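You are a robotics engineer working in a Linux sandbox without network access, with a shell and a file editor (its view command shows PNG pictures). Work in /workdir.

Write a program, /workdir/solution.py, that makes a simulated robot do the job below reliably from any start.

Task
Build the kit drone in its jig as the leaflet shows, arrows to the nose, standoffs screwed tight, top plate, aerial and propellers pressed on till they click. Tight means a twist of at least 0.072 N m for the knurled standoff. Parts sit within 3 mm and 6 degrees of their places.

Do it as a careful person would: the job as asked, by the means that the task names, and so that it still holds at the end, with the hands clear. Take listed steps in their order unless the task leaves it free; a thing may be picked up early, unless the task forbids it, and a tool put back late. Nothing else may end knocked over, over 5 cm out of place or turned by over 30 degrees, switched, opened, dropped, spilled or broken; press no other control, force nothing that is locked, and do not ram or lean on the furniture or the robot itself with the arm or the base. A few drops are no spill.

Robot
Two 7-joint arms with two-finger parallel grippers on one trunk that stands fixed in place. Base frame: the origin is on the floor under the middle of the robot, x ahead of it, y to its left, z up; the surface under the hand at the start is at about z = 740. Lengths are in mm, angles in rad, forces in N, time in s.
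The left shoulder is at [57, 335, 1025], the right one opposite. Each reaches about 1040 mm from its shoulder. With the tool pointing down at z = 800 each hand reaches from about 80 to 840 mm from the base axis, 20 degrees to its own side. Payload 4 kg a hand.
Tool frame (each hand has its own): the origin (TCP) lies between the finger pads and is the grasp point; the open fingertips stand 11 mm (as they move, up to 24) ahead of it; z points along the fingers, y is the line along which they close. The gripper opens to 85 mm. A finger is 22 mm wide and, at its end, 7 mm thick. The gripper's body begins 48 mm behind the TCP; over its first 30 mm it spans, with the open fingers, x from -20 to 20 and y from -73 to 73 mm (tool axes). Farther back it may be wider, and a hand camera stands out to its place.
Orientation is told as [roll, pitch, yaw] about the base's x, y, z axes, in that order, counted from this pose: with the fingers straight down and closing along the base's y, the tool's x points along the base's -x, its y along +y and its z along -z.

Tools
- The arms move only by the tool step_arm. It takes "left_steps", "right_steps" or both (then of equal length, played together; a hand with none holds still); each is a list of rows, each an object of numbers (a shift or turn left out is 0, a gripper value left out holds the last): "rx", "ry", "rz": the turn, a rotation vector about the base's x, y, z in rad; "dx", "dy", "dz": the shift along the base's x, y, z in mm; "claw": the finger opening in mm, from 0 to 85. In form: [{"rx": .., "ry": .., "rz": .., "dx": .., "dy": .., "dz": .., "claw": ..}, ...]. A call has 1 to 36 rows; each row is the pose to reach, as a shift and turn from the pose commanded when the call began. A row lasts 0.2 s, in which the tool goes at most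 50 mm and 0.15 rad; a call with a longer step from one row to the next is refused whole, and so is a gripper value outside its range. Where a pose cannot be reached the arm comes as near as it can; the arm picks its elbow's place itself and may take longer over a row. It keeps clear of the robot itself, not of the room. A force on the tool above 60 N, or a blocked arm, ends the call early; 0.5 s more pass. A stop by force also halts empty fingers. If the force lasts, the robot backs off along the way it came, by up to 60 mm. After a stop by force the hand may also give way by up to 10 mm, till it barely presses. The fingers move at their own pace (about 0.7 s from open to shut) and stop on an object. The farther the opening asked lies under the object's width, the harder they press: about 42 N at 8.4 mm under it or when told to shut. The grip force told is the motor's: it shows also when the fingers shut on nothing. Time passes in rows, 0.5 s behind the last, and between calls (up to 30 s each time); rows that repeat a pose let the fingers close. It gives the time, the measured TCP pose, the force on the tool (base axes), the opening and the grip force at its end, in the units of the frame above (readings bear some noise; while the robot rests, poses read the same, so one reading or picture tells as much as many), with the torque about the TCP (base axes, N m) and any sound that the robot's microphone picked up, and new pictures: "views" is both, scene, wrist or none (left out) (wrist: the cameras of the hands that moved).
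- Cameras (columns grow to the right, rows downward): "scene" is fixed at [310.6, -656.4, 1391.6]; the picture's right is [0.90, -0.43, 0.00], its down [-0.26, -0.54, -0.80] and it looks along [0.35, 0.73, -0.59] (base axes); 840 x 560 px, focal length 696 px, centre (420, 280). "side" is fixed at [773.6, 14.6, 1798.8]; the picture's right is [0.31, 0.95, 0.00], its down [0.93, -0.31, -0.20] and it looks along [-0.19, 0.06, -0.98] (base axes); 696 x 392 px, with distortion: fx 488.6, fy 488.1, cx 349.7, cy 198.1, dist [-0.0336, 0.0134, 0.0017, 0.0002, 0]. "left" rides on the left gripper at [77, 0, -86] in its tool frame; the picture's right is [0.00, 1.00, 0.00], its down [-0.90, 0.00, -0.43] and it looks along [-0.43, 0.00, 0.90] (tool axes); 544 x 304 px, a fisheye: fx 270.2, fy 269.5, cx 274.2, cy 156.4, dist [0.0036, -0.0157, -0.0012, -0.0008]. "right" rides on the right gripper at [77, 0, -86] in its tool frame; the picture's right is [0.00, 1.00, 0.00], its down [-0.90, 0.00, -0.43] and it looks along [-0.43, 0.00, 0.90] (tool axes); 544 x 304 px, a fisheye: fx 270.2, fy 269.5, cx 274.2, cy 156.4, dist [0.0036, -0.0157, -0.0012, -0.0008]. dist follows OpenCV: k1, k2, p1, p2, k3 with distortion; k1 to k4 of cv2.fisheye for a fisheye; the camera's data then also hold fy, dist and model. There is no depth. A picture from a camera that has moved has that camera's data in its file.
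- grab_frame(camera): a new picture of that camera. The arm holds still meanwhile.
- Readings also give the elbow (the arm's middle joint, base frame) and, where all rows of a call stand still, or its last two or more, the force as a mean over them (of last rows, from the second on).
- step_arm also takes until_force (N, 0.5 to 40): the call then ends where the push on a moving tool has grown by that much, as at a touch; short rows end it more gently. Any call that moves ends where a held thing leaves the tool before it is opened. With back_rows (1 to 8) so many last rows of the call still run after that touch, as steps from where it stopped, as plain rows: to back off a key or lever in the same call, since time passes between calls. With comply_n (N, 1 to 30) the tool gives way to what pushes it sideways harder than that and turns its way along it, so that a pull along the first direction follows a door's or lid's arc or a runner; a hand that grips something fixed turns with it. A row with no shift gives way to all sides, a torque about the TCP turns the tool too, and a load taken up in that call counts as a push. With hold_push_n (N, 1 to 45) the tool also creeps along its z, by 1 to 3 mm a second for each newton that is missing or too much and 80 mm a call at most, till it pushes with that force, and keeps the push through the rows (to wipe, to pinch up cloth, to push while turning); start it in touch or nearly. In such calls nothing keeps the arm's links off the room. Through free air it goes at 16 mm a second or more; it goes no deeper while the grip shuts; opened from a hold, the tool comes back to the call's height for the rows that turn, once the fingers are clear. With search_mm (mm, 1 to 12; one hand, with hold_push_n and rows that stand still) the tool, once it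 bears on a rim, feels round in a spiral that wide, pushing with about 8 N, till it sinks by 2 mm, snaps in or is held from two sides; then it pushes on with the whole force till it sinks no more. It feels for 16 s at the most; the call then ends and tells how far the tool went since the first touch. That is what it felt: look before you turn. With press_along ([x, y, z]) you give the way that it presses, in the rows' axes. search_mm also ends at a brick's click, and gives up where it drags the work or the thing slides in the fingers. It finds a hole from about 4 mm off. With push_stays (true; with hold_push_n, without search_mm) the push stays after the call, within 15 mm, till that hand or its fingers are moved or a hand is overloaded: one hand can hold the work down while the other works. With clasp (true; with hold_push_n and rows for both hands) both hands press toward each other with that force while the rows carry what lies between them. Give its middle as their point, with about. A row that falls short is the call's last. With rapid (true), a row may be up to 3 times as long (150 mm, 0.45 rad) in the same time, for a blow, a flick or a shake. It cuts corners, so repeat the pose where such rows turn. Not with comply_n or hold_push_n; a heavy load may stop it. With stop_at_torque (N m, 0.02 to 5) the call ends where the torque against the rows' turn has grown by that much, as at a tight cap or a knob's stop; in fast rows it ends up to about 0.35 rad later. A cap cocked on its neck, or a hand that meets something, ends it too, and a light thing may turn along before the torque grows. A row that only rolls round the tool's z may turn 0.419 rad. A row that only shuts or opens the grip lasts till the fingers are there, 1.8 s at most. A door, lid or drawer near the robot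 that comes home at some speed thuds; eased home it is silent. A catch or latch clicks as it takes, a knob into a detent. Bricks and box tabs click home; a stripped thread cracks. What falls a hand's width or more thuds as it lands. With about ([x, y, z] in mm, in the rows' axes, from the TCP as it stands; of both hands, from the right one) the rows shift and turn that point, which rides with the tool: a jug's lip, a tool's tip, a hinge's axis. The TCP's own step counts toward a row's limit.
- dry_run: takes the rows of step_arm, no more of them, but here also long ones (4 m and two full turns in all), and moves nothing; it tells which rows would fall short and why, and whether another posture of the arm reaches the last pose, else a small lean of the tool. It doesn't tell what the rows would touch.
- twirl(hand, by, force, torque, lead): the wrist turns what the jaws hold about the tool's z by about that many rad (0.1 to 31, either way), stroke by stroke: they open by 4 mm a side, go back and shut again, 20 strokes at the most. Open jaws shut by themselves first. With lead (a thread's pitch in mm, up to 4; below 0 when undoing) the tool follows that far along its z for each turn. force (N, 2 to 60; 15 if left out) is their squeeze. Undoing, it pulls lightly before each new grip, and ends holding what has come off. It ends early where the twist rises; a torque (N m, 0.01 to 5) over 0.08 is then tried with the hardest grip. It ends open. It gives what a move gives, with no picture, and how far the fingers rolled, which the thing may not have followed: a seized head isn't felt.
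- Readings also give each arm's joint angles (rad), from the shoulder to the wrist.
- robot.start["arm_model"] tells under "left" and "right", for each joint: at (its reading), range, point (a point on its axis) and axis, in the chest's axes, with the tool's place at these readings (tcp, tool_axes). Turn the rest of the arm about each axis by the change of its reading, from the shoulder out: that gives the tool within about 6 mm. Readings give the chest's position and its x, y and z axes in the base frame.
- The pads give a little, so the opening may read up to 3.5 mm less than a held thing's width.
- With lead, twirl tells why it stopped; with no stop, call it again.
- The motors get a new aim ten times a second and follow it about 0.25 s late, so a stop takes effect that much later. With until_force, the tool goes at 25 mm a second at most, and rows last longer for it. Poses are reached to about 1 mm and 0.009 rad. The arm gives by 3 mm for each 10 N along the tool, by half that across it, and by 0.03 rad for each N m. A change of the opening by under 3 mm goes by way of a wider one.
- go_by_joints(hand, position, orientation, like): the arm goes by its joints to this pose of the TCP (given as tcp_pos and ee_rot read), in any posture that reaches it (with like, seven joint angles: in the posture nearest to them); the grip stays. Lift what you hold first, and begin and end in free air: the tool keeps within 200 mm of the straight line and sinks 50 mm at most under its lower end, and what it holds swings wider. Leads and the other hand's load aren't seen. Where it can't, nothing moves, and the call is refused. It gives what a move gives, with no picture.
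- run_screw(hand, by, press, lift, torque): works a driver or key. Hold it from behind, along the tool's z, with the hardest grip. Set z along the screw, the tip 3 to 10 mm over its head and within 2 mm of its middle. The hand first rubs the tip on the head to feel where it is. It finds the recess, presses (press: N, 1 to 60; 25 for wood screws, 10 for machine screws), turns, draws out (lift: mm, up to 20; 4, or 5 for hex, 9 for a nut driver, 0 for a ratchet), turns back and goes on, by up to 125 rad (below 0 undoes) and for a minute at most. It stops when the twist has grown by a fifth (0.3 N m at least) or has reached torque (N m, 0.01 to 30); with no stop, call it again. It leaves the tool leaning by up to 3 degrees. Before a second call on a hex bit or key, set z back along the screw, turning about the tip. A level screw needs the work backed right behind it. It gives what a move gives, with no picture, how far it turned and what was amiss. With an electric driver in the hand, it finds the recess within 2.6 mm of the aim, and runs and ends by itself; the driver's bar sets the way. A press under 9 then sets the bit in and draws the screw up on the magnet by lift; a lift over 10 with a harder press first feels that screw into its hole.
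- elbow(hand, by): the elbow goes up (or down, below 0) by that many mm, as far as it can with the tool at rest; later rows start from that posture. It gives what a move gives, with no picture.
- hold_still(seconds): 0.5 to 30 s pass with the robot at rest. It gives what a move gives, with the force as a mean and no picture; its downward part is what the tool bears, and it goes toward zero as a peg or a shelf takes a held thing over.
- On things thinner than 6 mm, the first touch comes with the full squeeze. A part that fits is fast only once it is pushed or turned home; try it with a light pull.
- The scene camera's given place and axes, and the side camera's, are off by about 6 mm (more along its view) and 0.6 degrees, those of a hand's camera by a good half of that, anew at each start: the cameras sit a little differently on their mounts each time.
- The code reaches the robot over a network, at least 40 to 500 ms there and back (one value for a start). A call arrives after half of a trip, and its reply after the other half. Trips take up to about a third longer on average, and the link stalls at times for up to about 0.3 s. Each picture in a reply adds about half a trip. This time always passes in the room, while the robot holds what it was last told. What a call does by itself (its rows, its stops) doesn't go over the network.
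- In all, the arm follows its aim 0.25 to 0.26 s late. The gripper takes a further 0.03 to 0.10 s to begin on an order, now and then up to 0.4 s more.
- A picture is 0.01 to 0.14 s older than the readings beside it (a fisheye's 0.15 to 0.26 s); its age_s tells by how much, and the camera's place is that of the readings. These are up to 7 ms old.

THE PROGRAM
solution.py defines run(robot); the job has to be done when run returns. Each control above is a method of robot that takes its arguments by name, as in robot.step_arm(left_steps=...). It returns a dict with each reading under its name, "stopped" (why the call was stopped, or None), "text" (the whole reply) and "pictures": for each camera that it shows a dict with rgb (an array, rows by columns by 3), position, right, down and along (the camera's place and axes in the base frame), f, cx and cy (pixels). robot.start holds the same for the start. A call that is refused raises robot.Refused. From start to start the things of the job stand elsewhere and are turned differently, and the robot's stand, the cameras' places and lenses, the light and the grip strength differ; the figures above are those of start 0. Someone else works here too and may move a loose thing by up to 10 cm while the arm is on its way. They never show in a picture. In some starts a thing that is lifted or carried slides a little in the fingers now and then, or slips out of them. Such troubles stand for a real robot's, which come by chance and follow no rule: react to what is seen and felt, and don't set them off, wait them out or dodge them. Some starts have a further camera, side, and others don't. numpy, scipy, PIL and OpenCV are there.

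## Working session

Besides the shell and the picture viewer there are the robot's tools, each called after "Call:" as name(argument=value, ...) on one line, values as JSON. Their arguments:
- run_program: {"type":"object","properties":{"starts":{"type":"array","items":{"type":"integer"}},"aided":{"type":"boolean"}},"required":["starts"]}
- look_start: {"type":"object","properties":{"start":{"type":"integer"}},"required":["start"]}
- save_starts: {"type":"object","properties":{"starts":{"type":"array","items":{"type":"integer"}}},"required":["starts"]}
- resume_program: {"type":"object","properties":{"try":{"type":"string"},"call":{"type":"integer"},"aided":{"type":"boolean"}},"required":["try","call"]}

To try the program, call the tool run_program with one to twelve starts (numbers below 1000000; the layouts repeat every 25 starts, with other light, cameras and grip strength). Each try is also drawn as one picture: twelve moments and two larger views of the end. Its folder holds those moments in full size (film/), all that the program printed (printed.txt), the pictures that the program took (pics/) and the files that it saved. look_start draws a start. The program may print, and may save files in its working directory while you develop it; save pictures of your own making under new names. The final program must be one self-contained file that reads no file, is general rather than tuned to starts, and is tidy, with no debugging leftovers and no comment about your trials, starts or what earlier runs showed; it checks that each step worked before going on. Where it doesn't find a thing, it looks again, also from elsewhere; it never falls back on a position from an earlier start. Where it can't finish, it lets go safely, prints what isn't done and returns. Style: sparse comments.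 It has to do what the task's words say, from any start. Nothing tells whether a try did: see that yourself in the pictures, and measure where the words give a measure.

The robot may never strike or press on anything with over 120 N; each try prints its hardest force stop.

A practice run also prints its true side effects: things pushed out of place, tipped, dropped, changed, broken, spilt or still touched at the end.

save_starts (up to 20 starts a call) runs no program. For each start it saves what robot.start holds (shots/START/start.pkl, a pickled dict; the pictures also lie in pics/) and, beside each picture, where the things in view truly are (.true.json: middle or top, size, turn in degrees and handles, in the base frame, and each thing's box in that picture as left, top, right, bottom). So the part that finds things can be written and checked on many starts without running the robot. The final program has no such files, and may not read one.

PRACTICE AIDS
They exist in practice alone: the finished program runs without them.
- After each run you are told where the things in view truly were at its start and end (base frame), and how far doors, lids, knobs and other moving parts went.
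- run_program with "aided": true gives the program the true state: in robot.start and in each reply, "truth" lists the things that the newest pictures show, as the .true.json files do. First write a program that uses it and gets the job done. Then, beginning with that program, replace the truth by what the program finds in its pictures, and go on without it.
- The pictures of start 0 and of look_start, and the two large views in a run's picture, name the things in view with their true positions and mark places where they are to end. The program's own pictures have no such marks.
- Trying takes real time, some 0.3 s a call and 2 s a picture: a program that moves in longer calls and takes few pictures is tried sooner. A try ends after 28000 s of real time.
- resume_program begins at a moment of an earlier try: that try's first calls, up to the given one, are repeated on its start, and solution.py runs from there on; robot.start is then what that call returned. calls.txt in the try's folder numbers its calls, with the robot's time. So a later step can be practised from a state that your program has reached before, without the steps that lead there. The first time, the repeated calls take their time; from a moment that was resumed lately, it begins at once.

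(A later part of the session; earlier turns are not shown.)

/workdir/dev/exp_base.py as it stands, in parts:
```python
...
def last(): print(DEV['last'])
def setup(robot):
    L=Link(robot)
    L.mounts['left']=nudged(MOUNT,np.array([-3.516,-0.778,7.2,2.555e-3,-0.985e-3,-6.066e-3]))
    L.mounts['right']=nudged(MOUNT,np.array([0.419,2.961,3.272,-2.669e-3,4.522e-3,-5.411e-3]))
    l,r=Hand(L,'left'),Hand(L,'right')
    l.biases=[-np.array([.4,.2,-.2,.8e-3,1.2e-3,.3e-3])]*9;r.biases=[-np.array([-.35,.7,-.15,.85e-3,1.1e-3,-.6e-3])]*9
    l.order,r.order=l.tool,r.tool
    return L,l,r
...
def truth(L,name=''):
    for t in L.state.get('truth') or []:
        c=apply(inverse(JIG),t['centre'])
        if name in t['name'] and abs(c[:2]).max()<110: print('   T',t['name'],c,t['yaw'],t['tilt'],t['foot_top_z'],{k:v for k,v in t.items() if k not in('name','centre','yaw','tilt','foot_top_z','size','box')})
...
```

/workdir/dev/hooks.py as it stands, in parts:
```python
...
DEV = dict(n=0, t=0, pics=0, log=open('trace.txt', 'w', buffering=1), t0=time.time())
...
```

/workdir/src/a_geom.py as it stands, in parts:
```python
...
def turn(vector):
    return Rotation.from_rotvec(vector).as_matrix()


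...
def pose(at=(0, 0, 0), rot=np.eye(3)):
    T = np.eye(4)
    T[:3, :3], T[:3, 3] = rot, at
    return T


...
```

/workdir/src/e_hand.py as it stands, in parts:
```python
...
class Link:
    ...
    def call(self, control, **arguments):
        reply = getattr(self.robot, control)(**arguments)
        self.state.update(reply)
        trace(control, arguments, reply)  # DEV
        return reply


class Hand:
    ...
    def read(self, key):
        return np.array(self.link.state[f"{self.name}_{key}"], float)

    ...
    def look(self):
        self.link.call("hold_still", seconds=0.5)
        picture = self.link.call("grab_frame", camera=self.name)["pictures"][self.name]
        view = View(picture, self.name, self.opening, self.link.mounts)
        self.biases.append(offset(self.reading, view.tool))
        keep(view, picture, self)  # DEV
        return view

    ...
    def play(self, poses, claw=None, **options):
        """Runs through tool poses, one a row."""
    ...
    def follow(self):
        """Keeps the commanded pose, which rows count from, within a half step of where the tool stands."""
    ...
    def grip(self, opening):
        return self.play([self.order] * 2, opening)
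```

```bash
cd /workdir && cat src/c_parts.py src/d_view.py
```

```text
# ---------------------------------------------------------------- the kit (mm; x to the nose, z up)

STUD, ARM_ANGLE, ARM_LENGTH, BOARD_PIN = (34, 19), np.radians(55), 76, 15.25
JIG_HEIGHT, PLATE, ARM, STANDOFF, BOARD, BELL, SOCKET = 10, 3, 5, 25.5, 8, 22.6, 17
CRADLE_X, SOCKET_X = 56, -64


def arm_seat(a, b, z=PLATE):
    return flat(a * STUD[0], b * STUD[1], z, np.arctan2(b * np.sin(ARM_ANGLE), a * np.cos(ARM_ANGLE)))


def jig_solids():
    solids = [box(WOOD, -99.5, 99.5, -107.5, 107.5, -JIG_HEIGHT, 0), *arrow(RED, 81, 88.9, 96.9, 2.4, 6.7, 0.1),
              wall(WOOD, 70.5, 77.1, -8, 8, 0, 6, 1.6), wall(WOOD, -76.4, -83, -7, 7, 0, 6, 1.6)]
    for s in (1, -1):
        solids += [wall(WOOD, x0, x1, s * y0, s * y1, 0, 6, 1.6)
                   for x0, x1, y0, y1 in ((-12, 12, 22.4, 30.1), (58, 69, 14.4, 21), (-74, -62, 10.4, 17))]
    for a, b in CORNERS:
        solids.append(rod(CARBON, *apply(arm_seat(a, b), X * ARM_LENGTH)[:2], 11, 0, 2.2, 32))
    return solids


def bottom_solids():
    solids = [box(CARBON, -34, 34, -22, 22, 0, PLATE), box(CARBON, -76, -30, -10, 10, 0, PLATE),
              box(CARBON, 30, 69.8, -14, 14, 0, PLATE),
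              wall(YELLOW, 42.4, 46.2, -13.5, 13.5, PLATE, 11.5, 1.2),
              wall(YELLOW, 65.8, 69.6, -13.5, 13.5, PLATE, 6.5, 1.2),
              rod(YELLOW, SOCKET_X, 0, 6.9, PLATE, SOCKET), rod(HOLE, SOCKET_X, 0, 2.8, PLATE, SOCKET + 0.05)]
    for s in (1, -1):
        solids += [box(HOLE, -9, 9, s * 2.5, s * 9.5, -0.05, PLATE + 0.05),
                   wall(YELLOW, 46, 66, s * 9.8, s * 13.5, PLATE, 11.5, 1.2)]
    for a, b in CORNERS:
        root, peg = apply(arm_seat(a, b), [X * -6, X * 16])[:, :2]
        solids += [(np.r_[rod(CARBON, *root, 7.9, 0, PLATE)[0], rod(CARBON, *peg, 7.9, 0, PLATE)[0]], CARBON),
                   pin(a * STUD[0], b * STUD[1], 2.5, PLATE, 18.7), pin(*peg, 1.5, PLATE, 10.7),
                   pin(a * BOARD_PIN, b * BOARD_PIN, 1.5, PLATE, 21.7)]
    return solids


def arm_solids(paint):
    solids = [slab(CARBON, [(x, s * y) for s in (1, -1) for x, y in ((-6.9, 7.85), (24, 7.85), (40, 5.6))], 0, 4.8),
              box(CARBON, 39, 70, -5.6, 5.6, 0, 4.8), rod(CARBON, ARM_LENGTH, 0, 13.2, 0, 4.8, 28),
              rod(BLACK, ARM_LENGTH, 0, 12.7, 4.8, 8.8, 28), rod(paint, ARM_LENGTH, 0, 12.55, 8.8, BELL, 28),
              pin(ARM_LENGTH, 0, 2.4, 22, 33.2), box(paint, 38.5, 59.3, -5.9, 5.9, -0.05, 6.7),
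              box(WHITE, 25.1, 30.8, -3.3, 3.3, 4.8, 7.4), box(BLACK, 30.8, 38.5, -2.6, 2.6, 4.8, 6.2),
              rod(HOLE, 0, 0, 2.9, -0.05, 4.85, 16), rod(HOLE, 16, 0, 2, -0.05, 4.85, 12)]
    return solids + [rod(HOLE, ARM_LENGTH + 8 * np.cos(a), 8 * np.sin(a), 2.95, 20, BELL + 0.05, 12)
                     for a in np.arange(5) * 0.4 * np.pi]


def board_solids(paint):
    solids = [box(paint, -18.8, 18.8, -18.8, 18.8, 3, 5), box(WHITE, -18.4, -12.7, -5.9, 5.9, 5, 7.6),
              *arrow(WHITE, 0.5, 8, 15.5, 2.3, 6, 5.1)]
    for a, b in CORNERS:
        solids += [rod(STEEL, a * BOARD_PIN, b * BOARD_PIN, 3.45, 0, BOARD, 14),
                   rod(HOLE, a * BOARD_PIN, b * BOARD_PIN, 1.9, -0.05, BOARD + 0.05, 12)]
    if paint == GREEN:
        return solids + [box(BLACK, x - 2.3, x + 2.3, s * 8.65, s * 13.35, 5, 5.6) for x in (-6, 0, 6) for s in (1, -1)]
    return solids + [box(BLACK, -10.6, -1.9, -4.55, 4.55, 5, 6), box(BLACK, -2, 2, -13, -9, 5, 6),
                     box(STEEL, -3.5, 3.5, 8.4, 14, 5, 7.2)]


def camera_solids():
    return [box(WHITE, -9.25, 9.25, -9.25, 9.25, 0, 18.7),
            moved(pose(Z * 11, turn(Y * np.pi / 2)), rod(BLACK, 0, 0, 6.2, 9, 17.5))]


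def standoff_solids():
    return [rod(PURPLE, 0, 0, 5.92, 0, STANDOFF), pin(0, 0, 2.5, 24, 32.3), rod(HOLE, 0, 0, 2.8, -0.05, 5, 12)]


def top_solids():
    solids = [box(CARBON, -45.8, 61.5, -15, 15, 0.5, 2.8), box(CARBON, -25.5, 25.5, -13.7, 13.7, 2.8, 9),
              *arrow(WHITE, -12, 0, 12, 3.6, 9.8, 9.1)]
    for a, b in CORNERS:
        solids += [rod(YELLOW, a * STUD[0], b * STUD[1], 6.9, 0, 6.6),
                   rod(HOLE, a * STUD[0], b * STUD[1], 3, -0.05, 6.65, 16)]
    return solids + [box(HOLE, 43, 56.7, s * 3.1, s * 9.9, 0.45, 2.85) for s in (1, -1)]


def aerial_solids():
    return [rod(GOLD, 0, 0, 2.5, 0, 10, 12), rod(RED, 0, 0, 4.9, 10, 25.7), rod(BLACK, 0, 0, 1.8, 25, 56, 12),
            lathe(RED, 0, 0, (7.8, 54.4), (7.8, 70.3), (6.5, 71.8))]


BLADE = ((6, 2.9, 6.8, -2.4, 4.4), (12, 5.4, 7.2, -5, 2.7), (18, 6.4, 7.8, -7.4, 1.8), (24, 7.2, 8, -6.7, 2),
         (34, 8.3, 7.7, -3.8, 2.8), (44, 8.7, 6.8, -1.3, 3.8), (51, 8, 6.3, -0.2, 4.3), (55, 5, 5.6, 0.1, 4.5),
         (57, 0.9, 5, 0.3, 4.8))


def propeller_solids(paint):
    side = 1 if paint == BLUE else -1
    ribs = [[(x, side * y0, z0 + d) for d in (-0.4, 0.4)] + [(x, side * y1, z1 + d) for d in (-0.2, 0.2)]
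            for x, y0, z0, y1, z1 in BLADE]
    blades = [(np.array(a + b) * (s, s, 1), paint) for a, b in zip(ribs, ribs[1:]) for s in (1, -1)]
    return [rod(paint, 0, 0, 6.85, 0, 10), rod(HOLE, 0, 0, 2.7, -0.05, 10.05, 16)] + blades


# ---------------------------------------------------------------- pictures

MOUNT = pose((76.85, 0, -86.05), turn((-0.3486, -0.3486, 1.5414)))
MAT_COLOUR = np.array([0.86, 1.12, 1.02], np.float32)
HUES = {YELLOW: (52, 12, 0.3), BLUE: (220, 18, 0.38), ORANGE: (22, 11, 0.5), PURPLE: (274, 22, 0.3),
        RED: (358, 11, 0.35), GREEN: (138, 20, 0.42), GOLD: (48, 15, 0.3)}
SHADE = np.array([3, 1, 2, 1, 3.5, 6, 5, 5, 4, 5, 3, 4, 2.5, 3, 3, 0])


def likeness(rgb):
    """How well each pixel (colour-balanced, the mat being 1 bright) agrees with each paint, 0 to 1."""
    hue, sat, value = np.moveaxis(cv2.cvtColor(rgb + np.float32(0.02), cv2.COLOR_RGB2HSV), -1, 0)

    def tint(middle, width):
        return ramp(abs((hue - middle + 180) % 360 - 180), 1.5 * width, 0.7 * width)

    like = np.full((HAND + 1,) + hue.shape, 0.5, np.float32)
    for paint, (middle, width, least) in HUES.items():
        like[paint] = tint(middle, width) * ramp(sat, least - 0.12, least + 0.08)
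    like[MAT] = tint(155, 35) * ramp(sat, 0.05, 0.12) * ramp(sat, 0.45, 0.33)
    like[WOOD] = tint(37, 13) * ramp(sat, 0.1, 0.2) * ramp(sat, 0.65, 0.52)
    plain = ramp(sat, 0.42, 0.28) * (1 - like[MAT]) * (1 - like[WOOD] * ramp(sat, 0.2, 0.3))
    like[STEEL] = plain
    like[WHITE] = plain * ramp(value, 0.25, 0.7)
    like[CARBON] = plain * ramp(value, 1.6, 0.9)
    like[BLACK] = like[HAND] = np.maximum(plain * ramp(value, 0.9, 0.5), ramp(value, 0.2, 0.1))
    return like


class View:
    """One picture of a hand camera, with the mounting correction of that camera."""

    def __init__(self, picture, hand, opening, mounts):
        self.hand, self.opening, self.mounts = hand, opening, mounts
        axes = np.column_stack([picture[k] for k in ("right", "down", "along")])
        self.tool = pose(picture["position"], turn(rotvec(axes))) @ inverse(MOUNT)
        self.focal = np.array([picture["f"], picture["fy"]])
        self.centre = np.array([picture["cx"], picture["cy"]])
        self.lens = np.r_[np.asarray(picture["dist"])[::-1], 1]
        self.rgb = np.ascontiguousarray(picture["rgb"])
        self.size = np.array(self.rgb.shape[1::-1])
        few = self.rgb[::4, ::4]
        hue, sat, value = np.moveaxis(cv2.cvtColor(few, cv2.COLOR_RGB2HSV), -1, 0)
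        mat = few[(hue > 50) & (hue < 100) & (sat > 20) & (sat < 110) & (value > 50) & (value < 250)]
        self.gain = (MAT_COLOUR / np.median(mat, 0) if len(mat) > 150 else np.full(3, 1 / 135)).astype(np.float32)

    @property
    def camera(self):
        return self.tool @ self.mounts[self.hand]

    @property
    def eye(self):
        return self.camera[:3, 3]

    def project(self, points):
        q = apply(inverse(self.camera), points)
        r = norm(q[..., :2]) + 1e-9
        angle = np.minimum(np.arctan2(r, q[..., 2]), 1.4)
        return q[..., :2] * (angle * np.polyval(self.lens, angle ** 2) / r)[..., None] * self.focal + self.centre

    def rays(self, pixels):
        m = (pixels - self.centre) / self.focal
        angle = r = norm(m) + 1e-9
        for _ in range(5):
            angle = r / np.polyval(self.lens, np.minimum(angle, 1.4) ** 2)
        local = np.concatenate([m * (np.sin(angle) / r)[..., None], np.cos(angle)[..., None]], -1)
        return local @ self.camera[:3, :3].T

    def shows(self, pixels, margin=2):
        inside = ((pixels > margin) & (pixels < self.size - 1 - margin)).all(-1)
        return inside & (norm(pixels - self.centre) < 272 - margin)

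    def colours(self, pixels, how=cv2.INTER_LINEAR):
        return cv2.remap(self.rgb, pixels.astype(np.float32), None, how, borderMode=cv2.BORDER_REPLICATE) * self.gain

    def fingers(self):
        return finger_shape(round(self.opening)), self.tool


@functools.lru_cache(None)
def finger_shape(opening):
    return Shape(finger_solids(opening), 10)


# ---------------------------------------------------------------- fitting models to pictures

def visible_edges(view, shape, T, others=()):
    """Edge points of the shape that show in a view: place, pixel, normal, length and paint on both sides."""
    eye = view.eye
    facing = np.einsum("nkj,nj->nk", shape.edge_faces, apply(inverse(T), eye) - shape.edge_at) > 0
    index = np.flatnonzero((facing[:, 0] != facing[:, 1]) | (facing[:, 0] & shape.crease))
    at = apply(T, shape.edge_at[index])
    pixel = view.project(at)
    keep = view.shows(pixel, 3)
    index, at, pixel = index[keep], at[keep], pixel[keep]
    along = (view.project(at + shape.edge_span[index] @ T[:3, :3].T * 0.1) - pixel) * 10
    normal = unit(along) @ [[0, 1], [-1, 0]]
    things = [(shape, T), view.fingers(), *others]
    keep = cast_all(things, eye, unit(at - eye))[0] > norm(at - eye) - 0.3
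    index, at, pixel, along, normal = index[keep], at[keep], pixel[keep], along[keep], normal[keep]
    rays = view.rays(np.r_[pixel - 0.3 * normal, pixel + 0.3 * normal])
    depth, paint, face, _ = (v.reshape((2, len(at)) + v.shape[1:]) for v in cast_all(things, eye, rays))
    joined = (paint[0] == paint[1]) & (depth < norm(at - eye) + 3).all(0)
    keep = ~(joined & ((face[0] * face[1]).sum(1) > 0.75)) & (paint != ANY).any(0)
    weight = np.minimum(norm(along), 3) / 3 * np.where(paint[0] == paint[1], 0.4, 1)
    view.index = index[keep]  # DEV
    return at[keep], pixel[keep], normal[keep], weight[keep], paint[:, keep]


class Edges:
    """The picture's edges found across each visible model edge, up to reach pixels away."""

    def __init__(self, view, shape, T, others, reach):
        at, pixel, normal, self.weight, paint = visible_edges(view, shape, T, others)
        self.at = at
        self.pixel, self.normal, self.index = pixel, normal, view.index  # DEV
        self.slope = np.stack([((view.project(at + 0.05 * a) - pixel) * normal).sum(1) * 20 for a in (X, Y, Z)], 1)
        self.found, self.strength = np.zeros((2, len(at), 4))
        if not len(at):
            return
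        steps = np.arange(-reach - 2, reach + 2.1, 0.5)
        line = pixel[:, None] + normal[:, None] * steps[:, None]
        along = (normal @ [[0, 1], [-1, 0]])[:, None]
        colour = sum(view.colours(line + k * along, cv2.INTER_CUBIC) for k in (-1, 0, 1)) / 3
        linear = colour.clip(0) ** 1.5
        change = norm(linear[:, 4:-2] - linear[:, 2:-4])
        before, after = colour[:, 1:-7], colour[:, 7:-1]
        a, b, c = change[:, :-2], change[:, 1:-1], change[:, 2:]
        place = steps[4:-4] + 0.25 * (c - a) / np.maximum(2 * b - a - c, 1e-6)
        contrast = norm(colour[:, 5:-3] - colour[:, 3:-5]) / (norm(colour[:, 4:-4]) + 0.3)
        like, rows = likeness(colour), np.arange(len(at))
        one, two = like[paint[0], rows], like[paint[1], rows]
        fits = one[:, 1:-7] - one[:, 7:-1] + two[:, 7:-1] - two[:, 1:-7]
        vivid = (paint >= YELLOW) & (paint < HAND)
        fits += vivid[0, :, None] * (one[:, 1:-7] - 0.5) + vivid[1, :, None] * (two[:, 7:-1] - 0.5)
        lighter = np.clip((SHADE[paint[1]] - SHADE[paint[0]]) / 4, -0.5, 0.5)
        fits += lighter[:, None] * np.sign((after - before).sum(-1))
        strength = ((b > a) & (b >= c)) * ramp(contrast, 0.015, 0.11) * (0.1 + 0.9 * ramp(fits, -0.8, 0.5))
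        best = np.argsort(-strength * (1 + 0.2 * contrast), 1)[:, :4]
        self.strength = np.take_along_axis(strength, best, 1)
        self.found = np.where(self.strength > 0, np.take_along_axis(place, best, 1), 0)

    def jacobian(self, about):
        return np.c_[self.slope, np.cross(self.at - about, self.slope)]


def settle(edges, J, prior, pull, widths, start=None):
    """The step that lays model edges on picture edges, by soft assignment in narrowing windows."""
    found, strength, weight = (np.concatenate([getattr(e, k) for e in edges]) for k in ("found", "strength", "weight"))
    step = np.zeros(J.shape[1]) if start is None else start
    for width in widths:
        for _ in range(3):
            vote = strength * np.exp(-0.5 * ((found - (J @ step)[:, None]) / width) ** 2)
            total = vote.sum(1)
            aim = (vote * found).sum(1) / (total + 1e-9)
            w = weight * total / (total + 0.25) / width ** 2
            H = J.T @ (J * w[:, None]) + prior
            step = np.linalg.solve(H, J.T @ (w * aim) + prior @ pull)
    vote = strength * np.exp(-0.5 * ((found - (J @ step)[:, None]) / 0.7) ** 2)
    return step, (weight * vote.max(1)).sum() / (weight.sum() + 3), H


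RESTING = (20, 20, 0.05, 1e-3, 1e-3, 0.5)
LOOSE = (5, 5, 5, 0.2, 0.2, 0.2)


def fit(views, shape, T, spread=RESTING, others=(), reaches=(6, 3, 2), axes=np.eye(3)):
    """Refines a pose; spread is how far it may be off along and about the axes. Gives pose and support."""
    frame = np.kron(np.eye(2), axes)
    prior, guess, support = frame @ np.diag(np.array(spread, float) ** -2) @ frame.T, T, 0.0
    for reach in reaches:
        edges = [Edges(view, shape, T, others, reach) for view in views]
        J = np.concatenate([e.jacobian(T[:3, 3]) for e in edges])
        step, support, _ = settle(edges, J, prior, offset(T, guess), (reach / 2, reach / 3, reach / 4))
        T = nudged(T, step)
    return T, support
```

```bash
cd /workdir && cat src/e_hand.py dev/hooks.py dev/exp_base.py dev/mk.sh dev/an.py tmp/tr.py
```

```text
# ---------------------------------------------------------------- the arms

DOWN = np.diag([-1.0, 1, -1])
UPPER_ARM, FOREARM, WRIST = 420.8, 314.4, 309.5
GIVE = np.array([0.15, 0.15, 0.3])


class Setback(Exception):
    """A step did not work out; the caller may try it again."""


def aim(at, yaw, lean=(0, 0, 0)):
    return pose(at, turn(lean) @ turn(Z * yaw) @ DOWN)


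def lean_and_yaw(T):
    lean = unit(np.cross(-Z, T[:3, 2])) * np.arccos(np.clip(-T[2, 2], -1, 1))
    return lean, heading(turn(-lean) @ T[:3, :3] @ DOWN)


def nearest_turn(angle, to):
    return to + (angle - to + np.pi) % (2 * np.pi) - np.pi


class Link:
    """The robot with its newest readings."""

    def __init__(self, robot):
        self.robot, self.state = robot, dict(robot.start)
        self.mounts = {name: MOUNT for name in HANDS}

    def call(self, control, **arguments):
        reply = getattr(self.robot, control)(**arguments)
        self.state.update(reply)
        trace(control, arguments, reply)  # DEV
        return reply


class Hand:
    def __init__(self, link, name):
        self.link, self.name = link, name
        self.side = 1 if name == "left" else -1
        self.shoulder = np.array(link.state["chest position"]) + (60, 330 * self.side, 0)
        self.biases = []
        self.order = self.tool

    def read(self, key):
        return np.array(self.link.state[f"{self.name}_{key}"], float)

    @property
    def opening(self):
        return float(np.clip(self.read("opening"), 0, 85))

    @property
    def reading(self):
        return pose(self.read("tcp_pos"), Rotation.from_euler("xyz", self.read("ee_rot")).as_matrix() @ DOWN)

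    @property
    def tool(self):
        return nudged(self.reading, np.mean(self.biases, 0)) if self.biases else self.reading

    def look(self):
        self.link.call("hold_still", seconds=0.5)
        picture = self.link.call("grab_frame", camera=self.name)["pictures"][self.name]
        view = View(picture, self.name, self.opening, self.link.mounts)
        self.biases.append(offset(self.reading, view.tool))
        keep(view, picture, self)  # DEV
        return view

    def posture(self, T):
        """With the elbow up: shoulder-to-wrist distance, bend of the wrist, and its roll from the stop."""
        span = T[:3, 3] - WRIST * T[:3, 2] - self.shoulder
        reach, out = norm(span), unit(span)
        d = min(reach, UPPER_ARM + FOREARM)
        along = min((UPPER_ARM ** 2 - FOREARM ** 2 + d ** 2) / (2 * d), UPPER_ARM)
        forearm = unit(span - out * along - unit(Z - out * out[2]) * np.sqrt(UPPER_ARM ** 2 - along ** 2))
        hinge = np.cross(forearm, T[:3, 2])
        roll = np.arctan2(-hinge @ T[:3, 0], hinge @ T[:3, 1]) % (2 * np.pi)
        return reach, np.arccos(np.clip(forearm @ T[:3, 2], -1, 1)), roll

    def strain(self, T):
        """How awkward a tool pose is: 0 for easy, infinite for out of reach."""
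        reach, bend, roll = self.posture(T)
        if not (265 < reach < 727 and 0.2 < bend < 1.97):
            return np.inf
        return float(ramp(reach, 670, 727) ** 2 + ramp(reach, 340, 265) + ramp(bend, 1.8, 1.97)
                     + ramp(abs(roll - np.pi), np.pi - 0.4, np.pi))

    def play(self, poses, claw=None, **options):
        """Runs through tool poses, one a row."""
        rows = [dict(zip(("dx", "dy", "dz", "rx", "ry", "rz"), offset(self.order, T).tolist())) for T in poses]
        if claw is not None:
            rows[0]["claw"] = float(np.clip(claw, 0, 85))
        reply = self.link.call("step_arm", **{f"{self.name}_steps": rows}, **options)
        self.order = poses[-1]
        self.follow()
        return reply

    def follow(self):
        """Keeps the commanded pose, which rows count from, within a half step of where the tool stands."""
        tool = self.tool
        play = np.repeat([0.55, 0.0055], 3)
        force = self.read("contact_force") @ tool[:3, :3]
        give = np.r_[force * GIVE * (norm(force) > 2.5), 0, 0, 0]
        frame = np.kron(np.eye(2), tool[:3, :3])
        play += np.repeat([0.3, 0.002], 3) * norm(give)
        self.order = nudged(tool, frame @ (np.clip(offset(tool, self.order) @ frame + give, -play, play) - give))

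    def path(self, goal, stride=40, swing=0.13):
        """Tool poses on the way to a goal, turning the way that keeps the wrist off its stop."""
        start = self.order
        (lean0, yaw0), (lean1, yaw1) = lean_and_yaw(start), lean_and_yaw(goal)
        roll0 = nearest_turn(self.posture(start)[2], np.pi - self.side * self.read("joint angles")[6])
        roll1 = self.posture(goal)[2]
        short_way = nearest_turn(roll1, roll0)
        if abs(short_way - roll0) < 0.4 and abs(short_way - np.pi) < np.pi + 0.4:
            roll1 = short_way
        yaw1 = nearest_turn(yaw1, yaw0 + roll1 - roll0)
        shift = goal[:3, 3] - start[:3, 3]
        count = int(max(norm(shift) / stride, (norm(lean1 - lean0) + abs(yaw1 - yaw0)) / swing)) + 1
        return [aim(start[:3, 3] + shift * s, yaw0 + (yaw1 - yaw0) * s, lean0 + (lean1 - lean0) * s)
                for s in np.arange(1, count + 1) / count]

    def move(self, goal, claw=None, stride=40, **options):
        while True:
            poses = self.path(goal, stride)
            reply = self.play((poses + poses[-1:])[:36], claw, **options)
            if len(poses) < 36 or reply["stopped"] or not self.near(poses[35], 15, 0.2):
                return reply

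    def near(self, goal, shift, angle):
        miss = offset(self.tool, goal)
        return norm(miss[:3]) < shift and norm(miss[3:]) < angle

    def home_in(self, goal):
        for _ in range(3):
            if norm(offset(self.order, goal)[:3]) < 0.25 and self.near(goal, 1.2, 0.01):
                break
            self.play([goal] * 2)

    def grip(self, opening):
        return self.play([self.order] * 2, opening)


# ---- DEV hooks
import pickle, time, os
np.set_printoptions(suppress=True, precision=2, linewidth=170)
DEV = dict(n=0, t=0, pics=0, log=open('trace.txt', 'w', buffering=1), t0=time.time())
def trace(control, a, r):
    DEV['n'] += 1
    DEV['t'] = r.get('t', DEV['t'])
    h = a.get('hand') or a.get('camera') or ('left' if 'left_steps' in a else 'right')
    std = ('t:', 'left_', 'right_', 'chest', 'left joints', 'right joints', 'taken')
    extra = ' | '.join(l for l in r['text'].split('\n') if not l.startswith(std))
    rows = a.get(h + '_steps', [])
    s = f"{DEV['n']} t={DEV['t']} {control} {h} n={len(rows)} { {k: v for k, v in a.items() if not k.endswith('steps') and k not in ('hand', 'camera')} }"
    if rows: s += f" d={np.array([rows[-1].get(k, 0) for k in ('dx', 'dy', 'dz')])} claw={rows[0].get('claw')}"
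    if h + '_tcp_pos' in r: s += f" p={r[h + '_tcp_pos']} r={r[h + '_ee_rot']} F={r[h + '_contact_force']} M={r[h + '_torque']} o={r[h + '_opening']} g={r[h + '_gripper_force']}" + (f" q={r[h + '_joint angles']}" if len(rows) > 4 else '')
    DEV['last'] = s + ' ' + extra
    print(DEV['last'], file=DEV['log'])
def keep(view, picture, hand):
    view.n = DEV['n']
    p = dict(picture, hand=hand.name, n=DEV['n'], opening=hand.opening, truth=hand.link.state.get('truth'), mounts=dict(hand.link.mounts), tag=DEV.get('tag'))
    p['rgb'] = cv2.imencode('.png', p['rgb'])[1]
    with open('views.pkl', 'ab') as f: pickle.dump(p, f)
def note(*a):
    print('#', *a, file=DEV['log'])
def show(T):
    return f"{T[:3, 3]} yaw={np.degrees(heading(T)):.1f} tilt={np.degrees(np.arccos(np.clip(T[2, 2], -1, 1))):.1f}"

def say(*a): print(*a); note(*a)
def last(): print(DEV['last'])
def setup(robot):
    L=Link(robot)
    L.mounts['left']=nudged(MOUNT,np.array([-3.516,-0.778,7.2,2.555e-3,-0.985e-3,-6.066e-3]))
    L.mounts['right']=nudged(MOUNT,np.array([0.419,2.961,3.272,-2.669e-3,4.522e-3,-5.411e-3]))
    l,r=Hand(L,'left'),Hand(L,'right')
    l.biases=[-np.array([.4,.2,-.2,.8e-3,1.2e-3,.3e-3])]*9;r.biases=[-np.array([-.35,.7,-.15,.85e-3,1.1e-3,-.6e-3])]*9
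    l.order,r.order=l.tool,r.tool
    return L,l,r
JIG=flat(611,70,750,np.pi);rad=np.radians
def truth(L,name=''):
    for t in L.state.get('truth') or []:
        c=apply(inverse(JIG),t['centre'])
        if name in t['name'] and abs(c[:2]).max()<110: print('   T',t['name'],c,t['yaw'],t['tilt'],t['foot_top_z'],{k:v for k,v in t.items() if k not in('name','centre','yaw','tilt','foot_top_z','size','box')})
def grasp(x,y,ztip,w,yaw,pitch=0):
    R=turn(Z*yaw)@DOWN@turn(Y*pitch)
    return pose(np.array([x,y,ztip+11*abs(np.sin(pitch))])-R[:,2]*fingertip(w),R)
def pick(h,shape,T,G,w,wide=14,squeeze=9,lift=70):
    h.move(raised(T@G,60),claw=w+wide)
    v=h.look();T,s=fit([v],shape,T,reaches=(4,2,2));print('pick',show(T),s)
    h.move(raised(T@G,4),stride=20);h.home_in(T@G);print('at',offset(T@G,h.tool))
    h.grip(w-squeeze);print('grip',h.opening,h.read('gripper_force'))
    v=h.look();T1,s=fit([v],shape,T,LOOSE,reaches=(4,2,2));print('gripped',show(T1),s)
    H=inverse(v.tool)@T1
    h.move(raised(h.tool,lift),stride=15)
    return H
def inhand(h,shape,H):
    v=h.look();T1,s=fit([v],shape,v.tool@H,LOOSE,reaches=(4,2,2));H1=inverse(v.tool)@T1
    print('inhand',offset(H,H1)*[1,1,1,57,57,57],s);return H1
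def put(h,H,goal,above,wide,force=6,deeper=1.5):
    G=goal@inverse(H)
    h.move(raised(G,above),stride=15);h.home_in(raised(G,above));print('over',offset(raised(G,above),h.tool)*[1,1,1,57,57,57])
    h.move(raised(G,-deeper),stride=1.2,until_force=force);last();print('down',offset(G,h.tool)*[1,1,1,57,57,57])
    if wide:
        h.grip(h.opening+wide);h.move(raised(h.tool,70),stride=15)
cd /workdir; cat src/[a-e]_*.py dev/hooks.py dev/exp_base.py - > solution.py
import pickle,sys,time,glob,os
os.chdir('/workdir');sys.path.insert(0,'/workdir/tmp')
from mont import mont
for f in sorted(glob.glob('src/*.py')): exec(compile(open(f).read(),f,'exec'))
np.set_printoptions(suppress=True,precision=2,linewidth=170)
rad=np.radians;DEG=np.array([1,1,1,57.3,57.3,57.3])
def note(*a): print('#',*a)
def show(T): return f"{T[:3, 3]} yaw={np.degrees(heading(T)):.1f} tilt={np.degrees(np.arccos(np.clip(T[2, 2], -1, 1))):.1f}"
def load(run):
    V={};mounts={}
    with open(glob.glob(f'/workdir/runs/{run:03d}_*/views.pkl')[0],'rb') as f:
        while True:
            try: p=pickle.load(f)
            except EOFError: break
            p['rgb']=cv2.imdecode(p['rgb'],1);mounts.update(p['mounts'])
            v=View(p,p['hand'],p['opening'],mounts);v.p=p;v.n=p['n'];V[v.n]=v
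    return V
def draw(v,shape,T,others=(),size=380,pad=12,gam=.75):
    e=Edges(v,shape,T,others,2)
    uv=v.project(apply(T,shape.corners)).clip(-20,v.size+20);lo=uv.min(0)-pad;hi=uv.max(0)+pad;s=size/(hi-lo).max();lo=(lo+hi)/2-size/s/2
    im=cv2.warpAffine(v.rgb[...,::-1],np.array([[s,0,-lo[0]*s],[0,s,-lo[1]*s]]),(size,size),flags=cv2.INTER_CUBIC)
    im=(255*(im/255.)**gam).astype(np.uint8)
    ok=(e.strength*np.exp(-.5*(e.found/.7)**2)).max(1) if len(e.at) else []
    for p,o in zip(e.pixel,ok): cv2.circle(im,tuple(((p-lo)*s*8).astype(int)),6,(0,255,0) if o>.3 else (255,0,255),-1,cv2.LINE_AA,3)
    cv2.putText(im,str(v.n),(3,14),0,.5,(0,255,255))
    return im
def raw(V,ns,cols=3,out='tmp/a.png',sc=1): mont([V[n].rgb[...,::-1] for n in ns],cols,out,sc,ns)
import json,glob,pickle,numpy as np
def truth(s):
    T={}
    for f in glob.glob(f'shots/{s}/pics/*.true.json'):
        d=json.load(open(f))
        for k in d:
            if k not in('time_s','things'): print(k,d[k])
        for t in d['things']:
            T[(t['name'],tuple(t.get('centre',t.get('top'))))]=t
    return T
if __name__=='__main__':
    from collections import defaultdict
    A=defaultdict(list)
    for s in range(25):
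        T=truth(s)
        st=pickle.load(open(f'shots/{s}/start.pkl','rb'))
        print(s,len(T),st['left_tcp_pos'],st['right_tcp_pos'],st['chest position'],st['pictures']['scene']['position'],st['pictures']['left']['f'],st['pictures']['left']['rgb'].shape,list(st['pictures']))
        for (n,c),t in T.items(): A[n].append((s,*c,t['yaw']))
    for n,v in A.items():
        v=np.array(v);print(n,len(v),v.min(0)[1:],v.max(0)[1:])
        if n in('bottom plate','top plate','plug-in aerial'): print([tuple(int(a) for a in (x[1],x[2],x[4])) for x in v])
```

View /workdir/start0/pics/000_scene.png

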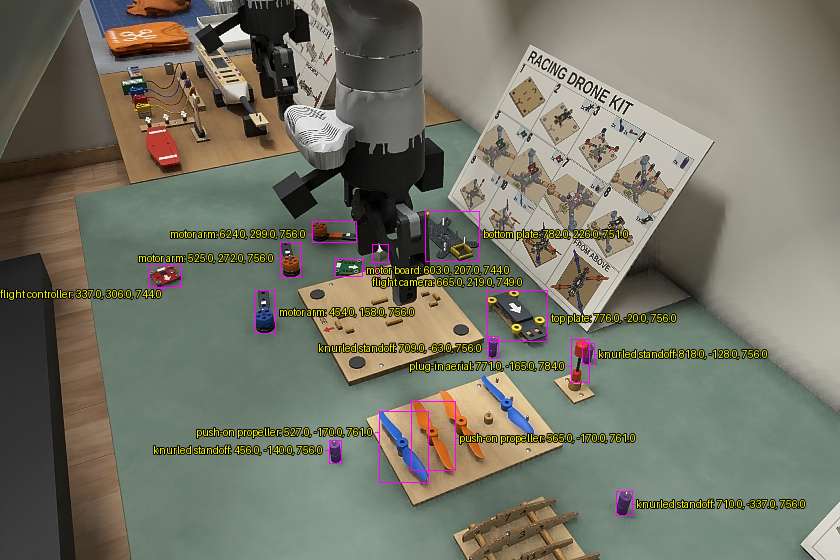

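```bash
cd /workdir && sed -n '/^def run/,$p' solution.py; ls runs; tail -n 25 runs/007_start0/trace.txt | cut -c1-330; cat runs/007_start0/printed.txt | tail -n 30 | cut -c1-250; wc -l runs/007_start0/calls.txt; tail -n 5 runs/007_start0/calls.txt; head -n 3 runs/007_start0/calls.txt
```

```text
def run(robot):
    L,l,r=setup(robot)
    for c,T,seat in((ORANGE,flat(624,299,740,rad(152))@pose(X*-41),(-1,1)),(BLUE,flat(720,422,740,rad(74))@pose(X*-41),(-1,-1))):
        S=Shape(arm_solids(c));G=grasp(49,0,1.2,12,0)
        H=pick(l,S,T,G,12)
        goal=JIG@arm_seat(*seat)
        l.move(raised(goal@G,60));H=inhand(l,S,H)
        put(l,inverse(G),goal,19,10,force=12)
        v=l.look();B,s=fit([v],S,goal,LOOSE);print(offset(goal,B)*[1,1,1,57,57,57],s)
    truth(L)
    l.move(aim((330,480,950),1))
    S=Shape(standoff_solids());T=flat(456.5,-140.6,740);G=grasp(0,0,12,12,-1.2)
    H=pick(r,S,T,G,12)
    goal=pose((JIG@arm_seat(1,1,8))[:3,3])
    r.move(raised(goal@G,60));inhand(r,S,H)
    put(r,inverse(G),goal,14,0,force=5)
    print('CALL',DEV['n'])
    r.look();truth(L,'stand')
    for i in range(2):
        s=L.call('twirl',hand='right',by=31,force=15,torque=0.1,lead=1.0);last()
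        r.look();truth(L,'stand')
003_start0
004_start0
005_start0
006_start0
007_start0
38 t=207.4 step_arm left n=14 {} d=[-341.69  351.67  102.96] claw=None p=[330.6, 479.4, 949.0] r=[0.0, -0.006, 0.997] F=[0.2, 0.0, 0.4] M=[-0.01, 0.01, -0.01] o=22.3 g=0.0 q=[-0.796, 0.141, -0.323, 2.061, 0.058, 0.942, 2.587] 
39 t=210.3 step_arm right n=11 {} d=[ 125.15  336.7  -113.55] claw=26.0 p=[456.0, -140.0, 833.3] r=[-0.004, 0.0, -1.202] F=[0.5, -0.1, 0.6] M=[0.0, 0.02, 0.01] o=25.9 g=0.1 q=[0.178, 0.621, -0.393, 1.822, 0.326, 0.764, 1.196] 
40 t=211.5 hold_still right n=0 {'seconds': 0.5} p=[455.9, -140.4, 833.6] r=[-0.002, 0.002, -1.202] F=[-0.2, 0.7, 0.2] M=[-0.02, -0.04, -0.01] o=25.9 g=0.1 
41 t=211.5 grab_frame right n=0 {} 
42 t=213.3 step_arm right n=4 {} d=[  0.68  -0.22 -53.5 ] claw=None p=[455.5, -140.3, 781.5] r=[-0.002, 0.002, -1.202] F=[-0.3, -0.2, -0.1] M=[0.01, 0.02, -0.03] o=25.9 g=0.0 
43 t=214.4 step_arm right n=2 {} d=[ 0.71  0.28 -4.57] claw=None p=[456.1, -140.0, 777.0] r=[-0.002, 0.002, -1.202] F=[0.8, -0.4, 0.2] M=[-0.03, -0.01, 0.0] o=25.9 g=0.1 
44 t=215.9 step_arm right n=2 {} d=[0. 0. 0.] claw=3.0 p=[456.1, -140.1, 777.1] r=[-0.002, 0.002, -1.202] F=[0.2, -0.9, -0.7] M=[-0.03, 0.01, 0.02] o=12.1 g=34.7 
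45 t=217.1 hold_still right n=0 {'seconds': 0.5} p=[456.1, -140.1, 777.1] r=[-0.002, 0.002, -1.202] F=[0.1, -0.4, 0.3] M=[0.02, 0.0, -0.02] o=12.1 g=33.8 
46 t=217.1 grab_frame right n=0 {} 
47 t=219.3 step_arm right n=6 {} d=[-0.64  0.05 70.55] claw=None p=[456.4, -139.5, 847.6] r=[-0.002, 0.002, -1.202] F=[-0.6, 0.1, 0.5] M=[0.01, 0.0, -0.01] o=12.1 g=35.0 q=[0.164, 0.599, -0.412, 1.806, 0.316, 0.805, 1.204] 
48 t=221.4 step_arm right n=7 {} d=[120.59 191.82   7.28] claw=None p=[577.5, 53.9, 855.9] r=[-0.002, 0.002, -1.202] F=[-0.3, -0.1, -0.6] M=[0.03, -0.01, -0.02] o=12.1 g=34.2 q=[0.496, 0.998, -0.372, 0.913, 0.323, 1.278, 1.138] 
49 t=222.6 hold_still right n=0 {'seconds': 0.5} p=[577.4, 53.5, 856.2] r=[-0.002, 0.002, -1.202] F=[-0.3, 0.3, 0.3] M=[-0.01, -0.01, -0.02] o=12.1 g=34.1 
50 t=222.6 grab_frame right n=0 {} 
51 t=224.6 step_arm right n=5 {} d=[ -0.49  -1.47 -46.97] claw=None p=[578.1, 51.3, 808.8] r=[-0.002, 0.002, -1.202] F=[0.5, 0.9, -0.4] M=[-0.03, 0.0, 0.0] o=12.1 g=34.7 q=[0.49, 1.047, -0.361, 0.97, 0.337, 1.176, 1.127] 
52 t=225.7 step_arm right n=2 {} d=[-0.69  0.09  0.  ] claw=None p=[577.1, 51.0, 808.8] r=[-0.002, 0.002, -1.202] F=[-1.2, 0.6, 0.8] M=[0.01, -0.01, -0.02] o=12.1 g=34.1 
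53 t=226.8 step_arm right n=2 {} d=[-0.09  0.24  0.  ] claw=None p=[577.0, 51.1, 808.6] r=[-0.002, 0.002, -1.202] F=[0.4, 0.2, -0.7] M=[0.0, 0.02, 0.03] o=12.1 g=34.3 
54 t=229.9 step_arm right n=14 {'until_force': 5} d=[ -0.04   0.11 -15.5 ] claw=None p=[576.4, 51.5, 799.5] r=[-0.002, 0.002, -1.202] F=[0.5, 0.7, 0.7] M=[0.05, 0.01, 0.0] o=12.1 g=34.2 q=[0.49, 1.054, -0.36, 0.986, 0.339, 1.154, 1.124] stopped in row 12 (right hand): the force on the tool changed by as much as was asked; the co
55 t=231.1 hold_still right n=0 {'seconds': 0.5} p=[576.4, 51.5, 799.5] r=[-0.002, 0.002, -1.202] F=[0.7, 0.7, 0.3] M=[0.02, -0.01, -0.02] o=12.1 g=34.1 
56 t=231.1 grab_frame right n=0 {} 
57 t=293.1 twirl right n=0 {'by': 31, 'force': 15, 'torque': 0.1, 'lead': 1.0} p=[576.5, 50.9, 798.4] r=[-0.003, -0.007, 0.709] F=[-0.4, 0.0, 0.1] M=[0.01, 0.03, -0.02] o=18.4 g=0.1 fingers rolled: 16.93 | strokes: 6
58 t=294.3 hold_still right n=0 {'seconds': 0.5} p=[576.5, 50.8, 798.3] r=[-0.003, -0.005, 0.709] F=[0.0, -0.3, 0.9] M=[0.01, 0.0, -0.04] o=18.4 g=0.0 
59 t=294.3 grab_frame right n=0 {} 
60 t=364.3 twirl right n=0 {'by': 31, 'force': 15, 'torque': 0.1, 'lead': 1.0} p=[575.7, 50.4, 796.6] r=[-0.007, 0.009, 0.709] F=[1.4, 0.0, -0.6] M=[0.01, 0.01, 0.0] o=18.4 g=0.0 fingers rolled: 15.708 | strokes: 6
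61 t=365.5 hold_still right n=0 {'seconds': 0.5} p=[575.7, 50.3, 796.5] r=[-0.007, 0.011, 0.709] F=[0.0, 0.6, -0.8] M=[0.03, 0.03, -0.01] o=18.4 g=0.0 
62 t=365.5 grab_frame right n=0 {} 
down [ 0.34 -1.   -0.52 -0.3  -0.1   0.26]
[ 0.18 -0.56  2.6   1.07  1.26 -0.05] 0.6447945583037414
pick [709.06 382.27 740.03] yaw=74.3 tilt=0.0 0.6718937984510411
at [-0.73 -0.23  0.16 -0.   -0.   -0.  ]
grip 12.4 35.8
gripped [708.64 382.61 739.7 ] yaw=74.3 tilt=0.4 0.6070895828697865
inhand [ 0.33 -0.07 -1.12  0.29  0.81  0.02] 0.6208673201543206
over [-0.11  0.69 -0.6   0.08 -0.08 -0.18]
33 t=199.2 step_arm left n=19 {'until_force': 12} d=[ -0.    -0.   -20.45] claw=None p=[672.2, 128.9, 779.1] r=[0.0, 0.0, 0.958] F=[1.6, -0.5, 2.1] M=[-0.06, -0.06, 0.0] o=12.4 g=35.7 q=[0.201, 1.075, -0.286, 0.99, 0.281, 1.11, 1.717] 
down [-1.31 -0.51  0.6  -0.05 -0.06 -0.12]
[-1.26 -1.15  3.46 -1.41  1.13  0.05] 0.687790936219744
   T bottom plate [-3.  0. 11.] -90.0 0 [750.0, 772.0] {}
   T motor arm [ 57. -53.  19.] 125.0 0 [753.0, 786.0] {}
   T motor arm [58. 52. 19.] -126.0 0 [753.0, 786.0] {}
   T motor arm [-58.  52.  19.] -55.0 0 [753.0, 786.0] {}
   T motor arm [-57. -53.  19.] 55.0 0 [753.0, 786.0] {}
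pick [ 457.17 -140.82  740.  ] yaw=-0.2 tilt=0.0 0.5610180722936433
at [-0.74  0.13  0.62  0.    0.    0.  ]
grip 12.1 34.7
gripped [ 457.06 -142.08  738.35] yaw=-2.8 tilt=0.4 0.5293421326478059
inhand [-0.73 -0.37  1.19  0.18  1.03  0.97] 0.3814185374827628
over [ 0.3  -0.6   0.21  0.    0.07 -0.1 ]
54 t=229.9 step_arm right n=14 {'until_force': 5} d=[ -0.04   0.11 -15.5 ] claw=None p=[576.4, 51.5, 799.5] r=[-0.002, 0.002, -1.202] F=[0.5, 0.7, 0.7] M=[0.05, 0.01, 0.0] o=12.1 g=34.2 q=[0.49, 1.054, -0.36, 0.986, 0.339, 1.154, 1.124] stopped in ro
down [-0.3  -0.2   5.11  0.    0.07 -0.1 ]
CALL 54
   T knurled standoff [35. 18. 29.] 129.0 0 [763.0, 795.0] {}
57 t=293.1 twirl right n=0 {'by': 31, 'force': 15, 'torque': 0.1, 'lead': 1.0} p=[576.5, 50.9, 798.4] r=[-0.003, -0.007, 0.709] F=[-0.4, 0.0, 0.1] M=[0.01, 0.03, -0.02] o=18.4 g=0.1 fingers rolled: 16.93 | strokes: 6
   T knurled standoff [34. 19. 27.] -121.0 0 [761.0, 793.0] {}
60 t=364.3 twirl right n=0 {'by': 31, 'force': 15, 'torque': 0.1, 'lead': 1.0} p=[575.7, 50.4, 796.6] r=[-0.007, 0.009, 0.709] F=[1.4, 0.0, -0.6] M=[0.01, 0.01, 0.0] o=18.4 g=0.0 fingers rolled: 15.708 | strokes: 6
   T knurled standoff [35. 19. 25.] 59.0 0 [759.0, 791.0] {}
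157 runs/007_start0/calls.txt
153 294.3 s hold_still
154 294.6 s grab_frame
155 364.3 s twirl
156 365.5 s hold_still
157 365.7 s grab_frame
1 2.9 s step_arm
2 5.8 s step_arm
3 6.9 s step_arm
```

```bash
cd /workdir && bash dev/mk.sh <<'E'
def run(robot):
    L,l,r=setup(robot)
    s=L.call('twirl',hand='right',by=31,force=15,torque=0.1,lead=1.0);last();print(s['text'][-300:]);print([k for k in s if not k.startswith(('left','right'))])
    r.look();truth(L,'stand')
    r.follow()
    # measure the twist by hand
    r.grip(0);last()
    s=L.call('hold_still',seconds=2);last()
    T0=r.order
    for k in range(1,5):
        r.play([T0@pose(rot=turn(Z*0.02*k))]*6);print(k,r.read('torque'),r.read('ee_rot'),r.read('gripper_force'),L.state['text'][-100:] if 'sound' in L.state['text'] else '')
    r.look();truth(L,'stand')
E
```

```text
(no output)
```

Call:
resume_program(try="007_start0", call=157, aided=true)

```text
start 0: the program ran to its end; ended at 417 s after 11 calls; force stops 0; side effects: kit post is still touched; picture: runs/008_start0/film.png
truly, at the start (base frame, mm): bottom plate middle [782.0, 226.0, 751.0], turned 4.0 degrees; motor arm middle [525.0, 272.0, 756.0], turned -100.0 degrees; motor arm middle [454.0, 158.0, 756.0], turned -103.0 degrees; motor arm middle [624.0, 299.0, 756.0], turned 152.0 degrees; motor arm middle [720.0, 422.0, 756.0], turned 74.0 degrees; motor board middle [603.0, 207.0, 744.0], turned 59.0 degrees; flight controller middle [337.0, 306.0, 744.0], turned 11.0 degrees; flight camera middle [665.0, 219.0, 749.0], turned 116.0 degrees; knurled standoff middle [710.0, -337.0, 756.0], turned -71.0 degrees; knurled standoff middle [709.0, -63.0, 756.0], turned -155.0 degrees; knurled standoff middle [456.0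, -140.0, 756.0], turned 129.0 degrees; knurled standoff middle [818.0, -128.0, 756.0], turned -158.0 degrees; top plate middle [776.0, -20.0, 756.0], turned 0.0 degrees; plug-in aerial middle [771.0, -165.0, 784.0], turned -90.0 degrees; push-on propeller middle [565.0, -170.0, 761.0], turned -90.0 degrees; push-on propeller middle [527.0, -170.0, 761.0], turned -90.0 degrees
truly, at the end (base frame, mm): bottom plate middle [613.0, 70.0, 761.0], turned -90.0 degrees; motor arm middle [553.0, 123.0, 770.0], turned 124.0 degrees; motor arm middle [553.0, 17.0, 769.0], turned -125.0 degrees; motor arm middle [668.0, 18.0, 770.0], turned -54.0 degrees; motor arm middle [668.0, 123.0, 769.0], turned 55.0 degrees; motor board middle [603.0, 207.0, 744.0], turned 59.0 degrees; flight controller middle [337.0, 306.0, 744.0], turned 11.0 degrees; flight camera middle [665.0, 219.0, 749.0], turned 116.0 degrees; knurled standoff middle [710.0, -337.0, 756.0], turned -71.0 degrees; knurled standoff middle [709.0, -63.0, 756.0], turned -155.0 degrees; knurled standoff middle [576.0, 51.0, 774.0], turned 108.0 degrees; knurled standoff middle [818.0, -128.0, 756.0], turned -158.0 degrees; top plate middle [776.0, -20.0, 756.0], turned 0.0 degrees; plug-in aerial middle [771.0, -165.0, 784.0], turned -90.0 degrees; push-on propeller middle [565.0, -170.0, 761.0], turned -90.0 degrees; push-on propeller middle [527.0, -170.0, 761.0], turned -90.0 degrees
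1 t=402.5 twirl right n=0 {'by': 31, 'force': 15, 'torque': 0.1, 'lead': 1.0} p=[576.2, 51.7, 796.3] r=[0.01, 0.004, 2.707] F=[-0.3, 0.0, 0.3] M=[0.0, -0.01, 0.02] o=18.5 g=0.1 fingers rolled: 5.166 | strokes: 4 | stopped: the twist at the wrist rose to the torque asked for

right_joint angles: [0.689, 1.03, 0.126, 0.99, -0.112, 1.136, -1.012]
right_elbow: [342.0, -104.7, 1240.6]
chest position: [0.1, 0.1, 1024.7]
chest axes: [[1.0, 0.0, 0.0], [0.0, 1.0, 0.0], [0.0, 0.0, 1.0]]
fingers rolled: 5.166
strokes: 4
stopped: the twist at the wrist rose to the torque asked for
['stopped', 'text', 't', 'chest position', 'chest axes', 'fingers rolled', 'strokes', 'truth', 'pictures']
   T knurled standoff [34. 19. 24.] 110.0 0 [758.0, 790.0] {}
4 t=405.3 step_arm right n=2 {} d=[0. 0. 0.] claw=0.0 p=[576.2, 51.7, 796.4] r=[0.01, 0.004, 2.707] F=[0.1, -0.5, 0.3] M=[-0.01, 0.0, -0.02] o=11.5 g=41.8 
5 t=408.0 hold_still right n=0 {'seconds': 2} p=[576.2, 51.7, 796.4] r=[0.01, 0.004, 2.707] F=[0.4, 0.4, -0.2] M=[0.01, -0.05, -0.03] o=11.5 g=41.9 
1 [0.09 0.01 0.05] [0.01 0.   2.69] 41.3 
2 [ 0.06 -0.04  0.06] [0.01 0.   2.67] 42.0 
3 [0.02 0.01 0.06] [0.01 0.   2.65] 41.4 
4 [ 0.03 -0.04  0.08] [0.01 0.   2.63] 42.0 
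   T knurled standoff [35. 19. 24.] 108.0 0 [758.0, 790.0] {}
```

```bash
cd /workdir && bash dev/mk.sh <<'E'
def mt(L,h,n=8):
    m=[]
    for i in range(n):
        L.call('hold_still',seconds=.5);m.append(np.r_[h.read('contact_force'),h.read('torque')*1000])
    return np.mean(m,0)
def run(robot):
    L,l,r=setup(robot)
    print('open',mt(L,r,12))
    r.grip(0);last()
    print('shut',mt(L,r))
    T0=r.order
    for a in (.05,.1,.15,.2,.3,.4,.5,.6,.8,1,1.2,1.4,1.7,2):
        s=r.play([T0@pose(rot=turn(Z*a))]*2);x=DEV['last'].split(' g=')[1];m=mt(L,r);r.look();print(a,m,x,[(t['yaw'],t['centre'][2]) for t in L.state['truth'] if t['name'] in('bottom plate','knurled standoff') and t['centre'][2]>758])
E
```

```text
(no output)
```

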